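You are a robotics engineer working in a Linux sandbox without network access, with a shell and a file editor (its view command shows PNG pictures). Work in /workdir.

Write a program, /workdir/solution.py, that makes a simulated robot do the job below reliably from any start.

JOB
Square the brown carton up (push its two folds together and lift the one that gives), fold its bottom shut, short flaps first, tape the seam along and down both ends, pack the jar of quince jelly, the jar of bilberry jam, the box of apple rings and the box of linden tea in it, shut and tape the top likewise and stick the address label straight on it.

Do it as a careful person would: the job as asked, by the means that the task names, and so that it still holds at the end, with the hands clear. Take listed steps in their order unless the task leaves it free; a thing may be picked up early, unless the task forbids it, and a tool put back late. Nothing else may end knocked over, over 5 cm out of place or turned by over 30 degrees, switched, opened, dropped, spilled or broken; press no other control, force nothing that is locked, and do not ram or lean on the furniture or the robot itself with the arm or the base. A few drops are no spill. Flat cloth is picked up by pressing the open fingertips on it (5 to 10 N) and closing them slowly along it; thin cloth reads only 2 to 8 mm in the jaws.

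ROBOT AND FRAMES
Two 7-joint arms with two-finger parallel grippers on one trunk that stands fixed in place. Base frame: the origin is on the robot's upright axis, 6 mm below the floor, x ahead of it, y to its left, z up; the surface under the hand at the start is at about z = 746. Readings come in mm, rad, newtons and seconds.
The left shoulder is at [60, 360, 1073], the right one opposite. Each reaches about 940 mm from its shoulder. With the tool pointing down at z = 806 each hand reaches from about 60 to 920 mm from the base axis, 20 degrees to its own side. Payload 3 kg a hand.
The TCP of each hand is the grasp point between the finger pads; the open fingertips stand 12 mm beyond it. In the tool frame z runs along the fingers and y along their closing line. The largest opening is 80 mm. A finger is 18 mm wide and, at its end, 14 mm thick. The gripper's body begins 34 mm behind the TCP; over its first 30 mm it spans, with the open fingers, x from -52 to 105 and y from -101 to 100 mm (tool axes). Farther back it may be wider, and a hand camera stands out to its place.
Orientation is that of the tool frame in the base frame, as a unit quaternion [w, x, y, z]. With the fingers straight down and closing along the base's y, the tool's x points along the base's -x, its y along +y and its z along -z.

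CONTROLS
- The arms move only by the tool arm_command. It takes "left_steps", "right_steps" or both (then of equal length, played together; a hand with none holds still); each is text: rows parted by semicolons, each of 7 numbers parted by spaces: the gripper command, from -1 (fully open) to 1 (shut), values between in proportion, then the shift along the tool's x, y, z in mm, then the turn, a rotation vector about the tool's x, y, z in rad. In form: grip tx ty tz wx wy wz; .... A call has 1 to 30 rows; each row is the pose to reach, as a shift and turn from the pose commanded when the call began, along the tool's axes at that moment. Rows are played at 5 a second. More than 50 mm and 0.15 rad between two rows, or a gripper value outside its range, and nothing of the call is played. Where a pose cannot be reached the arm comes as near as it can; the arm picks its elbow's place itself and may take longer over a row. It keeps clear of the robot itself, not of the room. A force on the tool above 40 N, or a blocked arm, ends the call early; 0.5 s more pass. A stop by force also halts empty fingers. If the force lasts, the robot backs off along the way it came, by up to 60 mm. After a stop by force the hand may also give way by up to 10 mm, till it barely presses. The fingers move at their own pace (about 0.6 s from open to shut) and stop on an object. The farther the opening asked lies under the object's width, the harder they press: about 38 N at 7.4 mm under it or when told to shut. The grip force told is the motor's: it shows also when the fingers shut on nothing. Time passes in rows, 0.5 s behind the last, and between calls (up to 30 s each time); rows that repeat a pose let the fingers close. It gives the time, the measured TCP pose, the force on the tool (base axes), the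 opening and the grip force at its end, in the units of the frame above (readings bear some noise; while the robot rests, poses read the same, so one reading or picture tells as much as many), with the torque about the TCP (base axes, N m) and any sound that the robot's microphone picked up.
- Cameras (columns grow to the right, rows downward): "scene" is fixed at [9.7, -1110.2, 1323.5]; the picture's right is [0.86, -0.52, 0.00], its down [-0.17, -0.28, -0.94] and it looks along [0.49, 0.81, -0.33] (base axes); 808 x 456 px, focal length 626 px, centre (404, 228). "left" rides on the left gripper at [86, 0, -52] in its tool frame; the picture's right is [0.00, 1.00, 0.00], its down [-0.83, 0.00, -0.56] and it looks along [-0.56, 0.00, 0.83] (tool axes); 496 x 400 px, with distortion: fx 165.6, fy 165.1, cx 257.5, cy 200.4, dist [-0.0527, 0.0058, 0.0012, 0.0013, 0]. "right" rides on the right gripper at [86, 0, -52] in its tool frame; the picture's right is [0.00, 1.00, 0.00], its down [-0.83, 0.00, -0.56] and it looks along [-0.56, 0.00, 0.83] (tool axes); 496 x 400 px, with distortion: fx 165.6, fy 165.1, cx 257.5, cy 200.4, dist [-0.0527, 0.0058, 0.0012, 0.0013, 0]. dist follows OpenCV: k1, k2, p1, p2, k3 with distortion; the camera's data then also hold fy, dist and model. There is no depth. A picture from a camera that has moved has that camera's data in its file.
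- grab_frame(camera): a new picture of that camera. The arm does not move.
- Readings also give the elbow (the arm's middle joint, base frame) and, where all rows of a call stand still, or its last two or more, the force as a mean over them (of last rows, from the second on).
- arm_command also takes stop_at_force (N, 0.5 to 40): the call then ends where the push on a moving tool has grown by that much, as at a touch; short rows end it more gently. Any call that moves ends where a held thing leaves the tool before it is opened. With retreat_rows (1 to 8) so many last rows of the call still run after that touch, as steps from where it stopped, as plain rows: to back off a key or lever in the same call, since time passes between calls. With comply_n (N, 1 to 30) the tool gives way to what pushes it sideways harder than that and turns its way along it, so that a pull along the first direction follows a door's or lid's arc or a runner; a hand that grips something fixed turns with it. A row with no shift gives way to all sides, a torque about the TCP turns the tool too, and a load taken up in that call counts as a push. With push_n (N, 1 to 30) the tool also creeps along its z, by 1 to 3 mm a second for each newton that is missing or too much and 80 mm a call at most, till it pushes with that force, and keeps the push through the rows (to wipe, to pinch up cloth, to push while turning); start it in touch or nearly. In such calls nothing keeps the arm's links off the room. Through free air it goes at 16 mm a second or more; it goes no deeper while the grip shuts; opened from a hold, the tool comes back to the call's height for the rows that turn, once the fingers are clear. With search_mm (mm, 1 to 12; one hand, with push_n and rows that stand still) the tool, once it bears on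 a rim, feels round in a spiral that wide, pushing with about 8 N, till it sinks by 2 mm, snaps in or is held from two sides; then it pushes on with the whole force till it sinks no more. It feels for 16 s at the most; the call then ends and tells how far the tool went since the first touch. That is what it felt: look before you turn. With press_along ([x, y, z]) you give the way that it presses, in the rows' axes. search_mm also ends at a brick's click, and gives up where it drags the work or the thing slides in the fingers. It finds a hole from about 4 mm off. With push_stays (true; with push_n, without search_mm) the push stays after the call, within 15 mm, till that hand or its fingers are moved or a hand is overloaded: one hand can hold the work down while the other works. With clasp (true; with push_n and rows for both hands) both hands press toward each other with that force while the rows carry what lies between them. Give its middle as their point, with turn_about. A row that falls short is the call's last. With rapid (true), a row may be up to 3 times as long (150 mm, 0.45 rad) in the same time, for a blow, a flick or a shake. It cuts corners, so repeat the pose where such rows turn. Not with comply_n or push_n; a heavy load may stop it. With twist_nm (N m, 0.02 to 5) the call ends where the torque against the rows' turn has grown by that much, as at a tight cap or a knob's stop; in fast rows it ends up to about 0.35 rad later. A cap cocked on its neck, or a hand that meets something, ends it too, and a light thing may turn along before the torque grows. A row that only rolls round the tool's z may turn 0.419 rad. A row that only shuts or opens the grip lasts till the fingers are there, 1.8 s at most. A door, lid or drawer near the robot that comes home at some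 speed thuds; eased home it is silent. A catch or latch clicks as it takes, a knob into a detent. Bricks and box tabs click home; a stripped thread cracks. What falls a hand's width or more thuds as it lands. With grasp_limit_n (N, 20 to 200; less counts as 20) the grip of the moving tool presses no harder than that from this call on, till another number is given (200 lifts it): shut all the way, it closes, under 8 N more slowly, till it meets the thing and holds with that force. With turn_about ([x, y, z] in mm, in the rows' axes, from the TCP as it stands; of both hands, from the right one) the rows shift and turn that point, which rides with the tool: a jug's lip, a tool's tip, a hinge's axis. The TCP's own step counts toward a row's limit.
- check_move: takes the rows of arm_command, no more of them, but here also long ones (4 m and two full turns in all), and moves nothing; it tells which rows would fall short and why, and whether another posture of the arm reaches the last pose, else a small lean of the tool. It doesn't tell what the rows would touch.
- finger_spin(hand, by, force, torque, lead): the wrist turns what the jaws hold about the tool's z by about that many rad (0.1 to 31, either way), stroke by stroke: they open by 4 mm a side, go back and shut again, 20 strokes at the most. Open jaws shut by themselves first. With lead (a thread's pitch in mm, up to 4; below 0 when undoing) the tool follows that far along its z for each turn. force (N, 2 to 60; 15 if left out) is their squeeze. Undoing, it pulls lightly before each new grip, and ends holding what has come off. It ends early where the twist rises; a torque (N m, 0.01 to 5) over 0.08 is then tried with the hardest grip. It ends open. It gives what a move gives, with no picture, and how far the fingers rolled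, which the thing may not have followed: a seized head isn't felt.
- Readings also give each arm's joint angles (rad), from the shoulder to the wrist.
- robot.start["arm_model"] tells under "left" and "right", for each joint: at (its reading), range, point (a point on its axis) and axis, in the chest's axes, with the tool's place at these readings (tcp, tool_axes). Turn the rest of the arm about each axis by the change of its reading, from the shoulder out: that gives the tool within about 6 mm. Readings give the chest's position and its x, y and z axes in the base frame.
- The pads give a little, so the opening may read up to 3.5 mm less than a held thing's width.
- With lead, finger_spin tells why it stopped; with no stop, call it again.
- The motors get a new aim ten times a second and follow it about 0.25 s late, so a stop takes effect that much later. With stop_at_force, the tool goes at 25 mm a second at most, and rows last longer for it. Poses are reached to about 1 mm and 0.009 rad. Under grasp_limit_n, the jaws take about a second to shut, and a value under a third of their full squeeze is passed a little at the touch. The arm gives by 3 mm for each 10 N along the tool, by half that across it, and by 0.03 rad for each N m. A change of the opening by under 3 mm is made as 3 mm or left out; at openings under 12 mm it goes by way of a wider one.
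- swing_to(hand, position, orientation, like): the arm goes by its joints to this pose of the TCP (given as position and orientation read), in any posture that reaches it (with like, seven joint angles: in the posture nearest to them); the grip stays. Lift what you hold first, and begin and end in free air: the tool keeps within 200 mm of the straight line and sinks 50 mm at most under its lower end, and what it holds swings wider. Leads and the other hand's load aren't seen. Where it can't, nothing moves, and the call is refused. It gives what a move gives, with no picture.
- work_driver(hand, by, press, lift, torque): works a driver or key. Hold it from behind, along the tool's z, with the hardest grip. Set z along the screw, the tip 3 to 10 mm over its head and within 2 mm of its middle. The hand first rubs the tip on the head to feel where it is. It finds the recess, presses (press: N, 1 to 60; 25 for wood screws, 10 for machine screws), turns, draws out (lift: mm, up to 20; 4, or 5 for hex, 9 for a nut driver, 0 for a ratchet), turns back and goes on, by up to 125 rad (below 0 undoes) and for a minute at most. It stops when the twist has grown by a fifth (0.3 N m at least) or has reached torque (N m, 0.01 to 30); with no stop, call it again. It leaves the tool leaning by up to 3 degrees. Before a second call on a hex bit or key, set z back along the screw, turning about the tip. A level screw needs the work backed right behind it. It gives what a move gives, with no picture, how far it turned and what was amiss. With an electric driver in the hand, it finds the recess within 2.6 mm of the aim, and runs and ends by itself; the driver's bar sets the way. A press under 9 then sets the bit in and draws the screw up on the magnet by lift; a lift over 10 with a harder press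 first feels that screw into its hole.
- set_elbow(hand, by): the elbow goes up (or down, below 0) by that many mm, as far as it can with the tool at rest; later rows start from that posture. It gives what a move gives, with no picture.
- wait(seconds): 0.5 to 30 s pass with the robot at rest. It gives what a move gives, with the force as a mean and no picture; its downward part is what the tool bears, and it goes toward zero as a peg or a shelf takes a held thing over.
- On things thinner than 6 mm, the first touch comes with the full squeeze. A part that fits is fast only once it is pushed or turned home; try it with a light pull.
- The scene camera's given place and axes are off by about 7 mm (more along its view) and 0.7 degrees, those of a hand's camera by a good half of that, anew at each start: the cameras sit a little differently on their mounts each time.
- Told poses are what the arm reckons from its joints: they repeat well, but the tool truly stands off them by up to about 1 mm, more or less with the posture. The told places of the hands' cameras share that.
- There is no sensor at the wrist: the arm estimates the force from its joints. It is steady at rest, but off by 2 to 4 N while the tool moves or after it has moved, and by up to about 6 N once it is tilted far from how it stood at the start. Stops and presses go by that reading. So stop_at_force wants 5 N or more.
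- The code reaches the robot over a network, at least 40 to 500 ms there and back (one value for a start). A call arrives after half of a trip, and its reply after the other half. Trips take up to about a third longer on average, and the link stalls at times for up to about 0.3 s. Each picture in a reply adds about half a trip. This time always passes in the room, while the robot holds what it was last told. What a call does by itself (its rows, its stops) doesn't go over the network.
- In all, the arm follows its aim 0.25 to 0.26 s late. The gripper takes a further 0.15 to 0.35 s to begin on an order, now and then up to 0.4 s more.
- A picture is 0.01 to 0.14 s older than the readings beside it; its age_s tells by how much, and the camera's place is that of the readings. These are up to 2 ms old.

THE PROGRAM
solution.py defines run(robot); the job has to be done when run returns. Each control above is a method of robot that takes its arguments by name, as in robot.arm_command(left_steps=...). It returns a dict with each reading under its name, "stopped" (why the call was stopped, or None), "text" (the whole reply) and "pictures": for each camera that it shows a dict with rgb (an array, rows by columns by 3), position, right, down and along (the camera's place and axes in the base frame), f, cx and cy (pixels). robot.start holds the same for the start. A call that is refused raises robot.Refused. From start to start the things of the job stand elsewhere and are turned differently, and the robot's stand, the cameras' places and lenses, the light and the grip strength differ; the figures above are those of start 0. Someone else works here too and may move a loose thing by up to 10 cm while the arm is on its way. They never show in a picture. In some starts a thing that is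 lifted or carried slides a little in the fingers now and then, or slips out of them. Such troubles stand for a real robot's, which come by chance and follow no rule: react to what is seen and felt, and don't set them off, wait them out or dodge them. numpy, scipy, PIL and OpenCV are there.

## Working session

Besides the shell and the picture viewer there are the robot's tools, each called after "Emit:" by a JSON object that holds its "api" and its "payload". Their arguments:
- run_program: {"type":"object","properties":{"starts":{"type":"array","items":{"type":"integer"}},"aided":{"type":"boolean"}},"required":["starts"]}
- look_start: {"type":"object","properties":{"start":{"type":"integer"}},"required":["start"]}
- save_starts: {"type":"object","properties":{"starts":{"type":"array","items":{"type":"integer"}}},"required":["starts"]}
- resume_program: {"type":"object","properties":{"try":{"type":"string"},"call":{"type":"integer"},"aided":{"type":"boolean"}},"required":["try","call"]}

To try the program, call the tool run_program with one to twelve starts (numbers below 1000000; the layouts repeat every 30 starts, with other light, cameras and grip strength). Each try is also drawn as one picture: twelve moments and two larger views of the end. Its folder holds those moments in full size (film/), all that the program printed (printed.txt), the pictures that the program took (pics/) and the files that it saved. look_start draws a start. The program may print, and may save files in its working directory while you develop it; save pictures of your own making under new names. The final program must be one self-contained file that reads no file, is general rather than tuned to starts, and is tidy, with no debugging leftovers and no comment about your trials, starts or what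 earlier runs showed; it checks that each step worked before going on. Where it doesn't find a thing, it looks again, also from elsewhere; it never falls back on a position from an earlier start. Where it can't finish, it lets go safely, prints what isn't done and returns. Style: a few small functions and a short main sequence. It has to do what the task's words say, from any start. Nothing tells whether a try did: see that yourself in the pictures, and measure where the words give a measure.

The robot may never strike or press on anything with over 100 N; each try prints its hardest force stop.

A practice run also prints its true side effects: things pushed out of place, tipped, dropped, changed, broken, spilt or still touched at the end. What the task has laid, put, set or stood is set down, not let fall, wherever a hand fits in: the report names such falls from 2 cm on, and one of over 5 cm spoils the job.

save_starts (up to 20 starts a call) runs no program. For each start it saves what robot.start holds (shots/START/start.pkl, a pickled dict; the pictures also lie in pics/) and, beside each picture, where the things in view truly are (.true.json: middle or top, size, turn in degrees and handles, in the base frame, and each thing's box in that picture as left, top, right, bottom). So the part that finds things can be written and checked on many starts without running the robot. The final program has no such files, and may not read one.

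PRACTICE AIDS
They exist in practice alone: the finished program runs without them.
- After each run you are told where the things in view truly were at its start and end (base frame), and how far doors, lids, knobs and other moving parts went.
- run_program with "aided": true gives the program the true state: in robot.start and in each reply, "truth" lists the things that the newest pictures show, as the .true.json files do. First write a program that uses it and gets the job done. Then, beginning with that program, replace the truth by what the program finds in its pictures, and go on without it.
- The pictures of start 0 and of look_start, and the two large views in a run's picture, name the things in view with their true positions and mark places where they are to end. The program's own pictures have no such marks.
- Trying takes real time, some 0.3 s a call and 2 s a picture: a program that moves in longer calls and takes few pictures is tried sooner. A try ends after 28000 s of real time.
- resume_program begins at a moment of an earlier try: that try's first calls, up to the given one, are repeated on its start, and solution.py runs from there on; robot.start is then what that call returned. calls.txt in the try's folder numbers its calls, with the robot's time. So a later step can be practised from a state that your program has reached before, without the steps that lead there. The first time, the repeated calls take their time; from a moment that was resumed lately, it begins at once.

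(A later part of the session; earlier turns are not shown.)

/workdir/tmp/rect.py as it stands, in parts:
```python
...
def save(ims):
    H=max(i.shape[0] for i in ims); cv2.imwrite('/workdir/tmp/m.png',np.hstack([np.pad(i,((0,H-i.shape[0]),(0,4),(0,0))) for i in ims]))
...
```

View /workdir/tmp/packed_119.png

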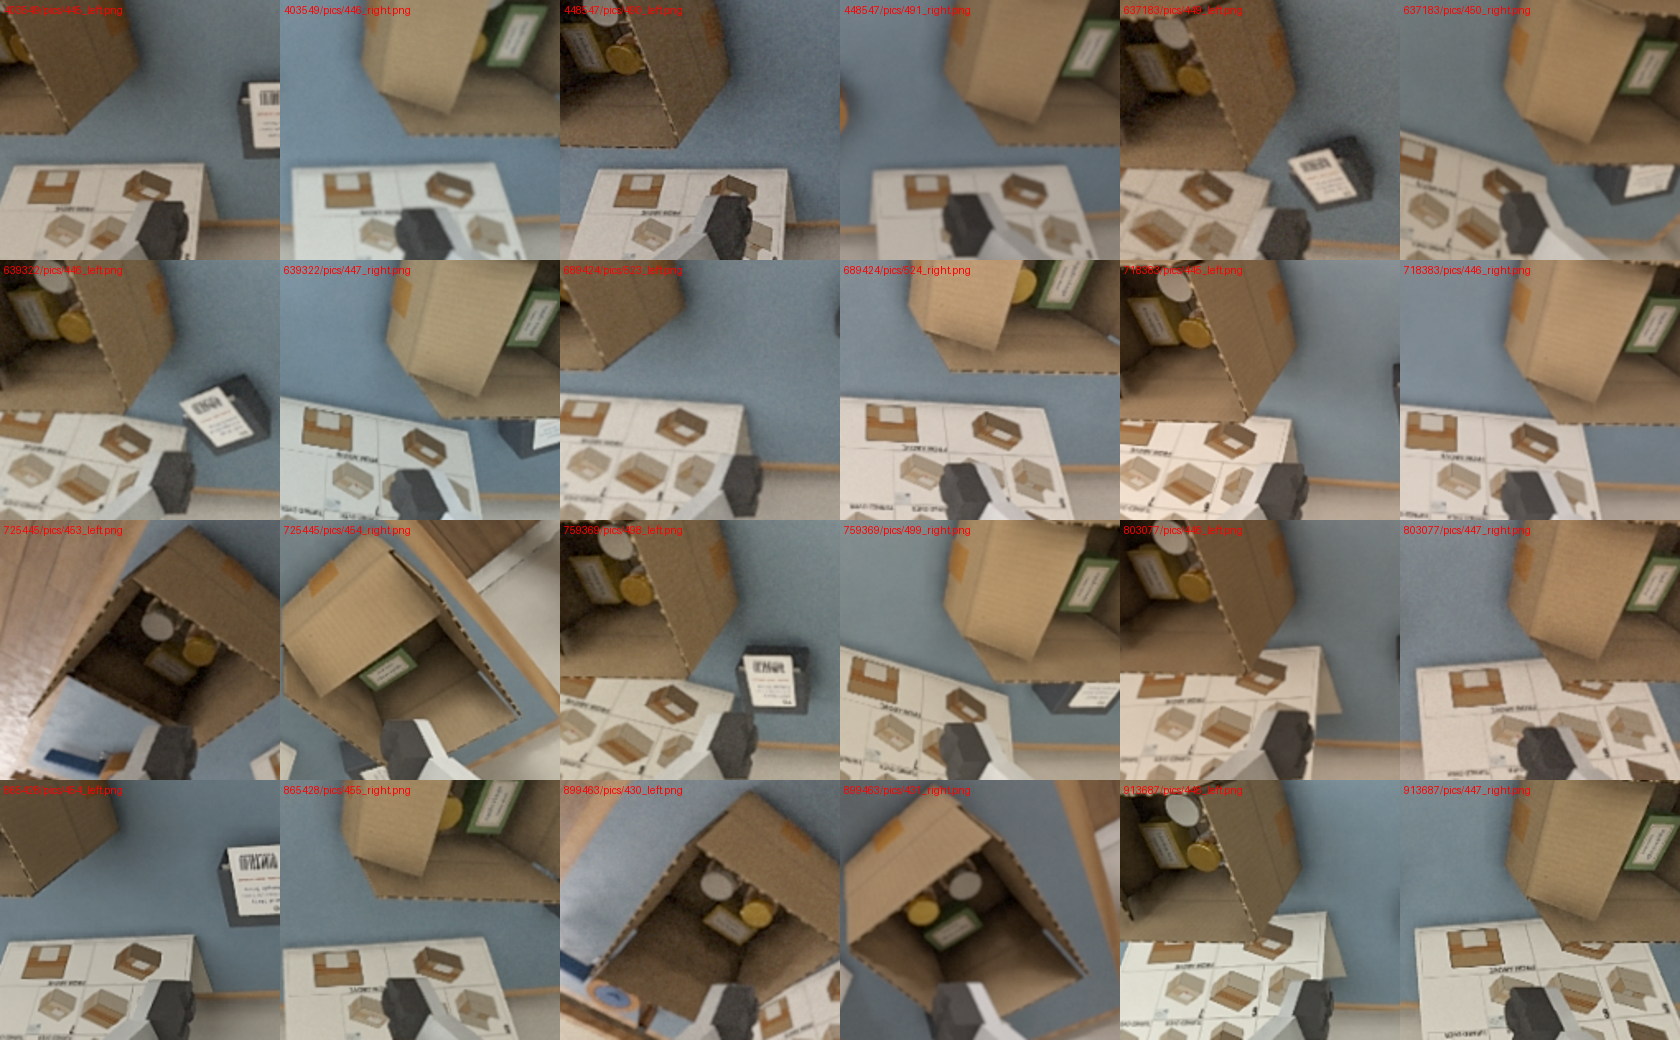

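```bash
cd /workdir && python3 - <<'E'
import glob
from PIL import Image, ImageDraw
im=Image.new('RGB',(3*400,2*380))
for i,(s,n) in enumerate((('403549',446),('689424',524),('865428',455))):
    d=f'runs/119_start{s}/pics/'
    fs=sorted(glob.glob(d+'*_right.png')); f=fs[fs.index(f'{d}{n}_right.png')-1]; m=int(f.split('/')[-1][:3])
    for j,g in enumerate((f'{d}{m-1}_left.png',f)):
        p=Image.open(g).convert('RGB').crop((80,110,280,300) if j==0 else (235,110,435,300)).resize((400,380),Image.BICUBIC).point(lambda v:int(255*(v/255)**.7))
        ImageDraw.Draw(p).text((4,4),g[14:],fill=(255,0,0)); im.paste(p,(i*400,j*380))
im.save('tmp/packed_119b.png')
E
```

```text
(no output)
```

View /workdir/tmp/packed_119b.png

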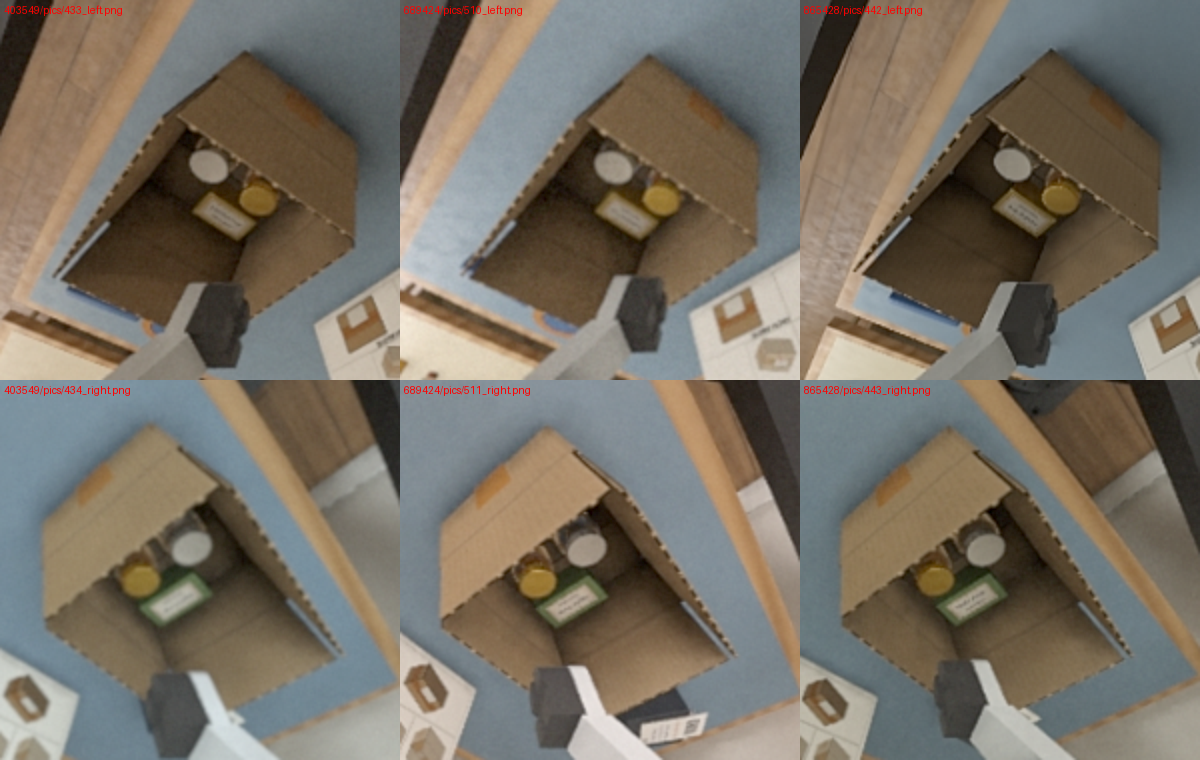

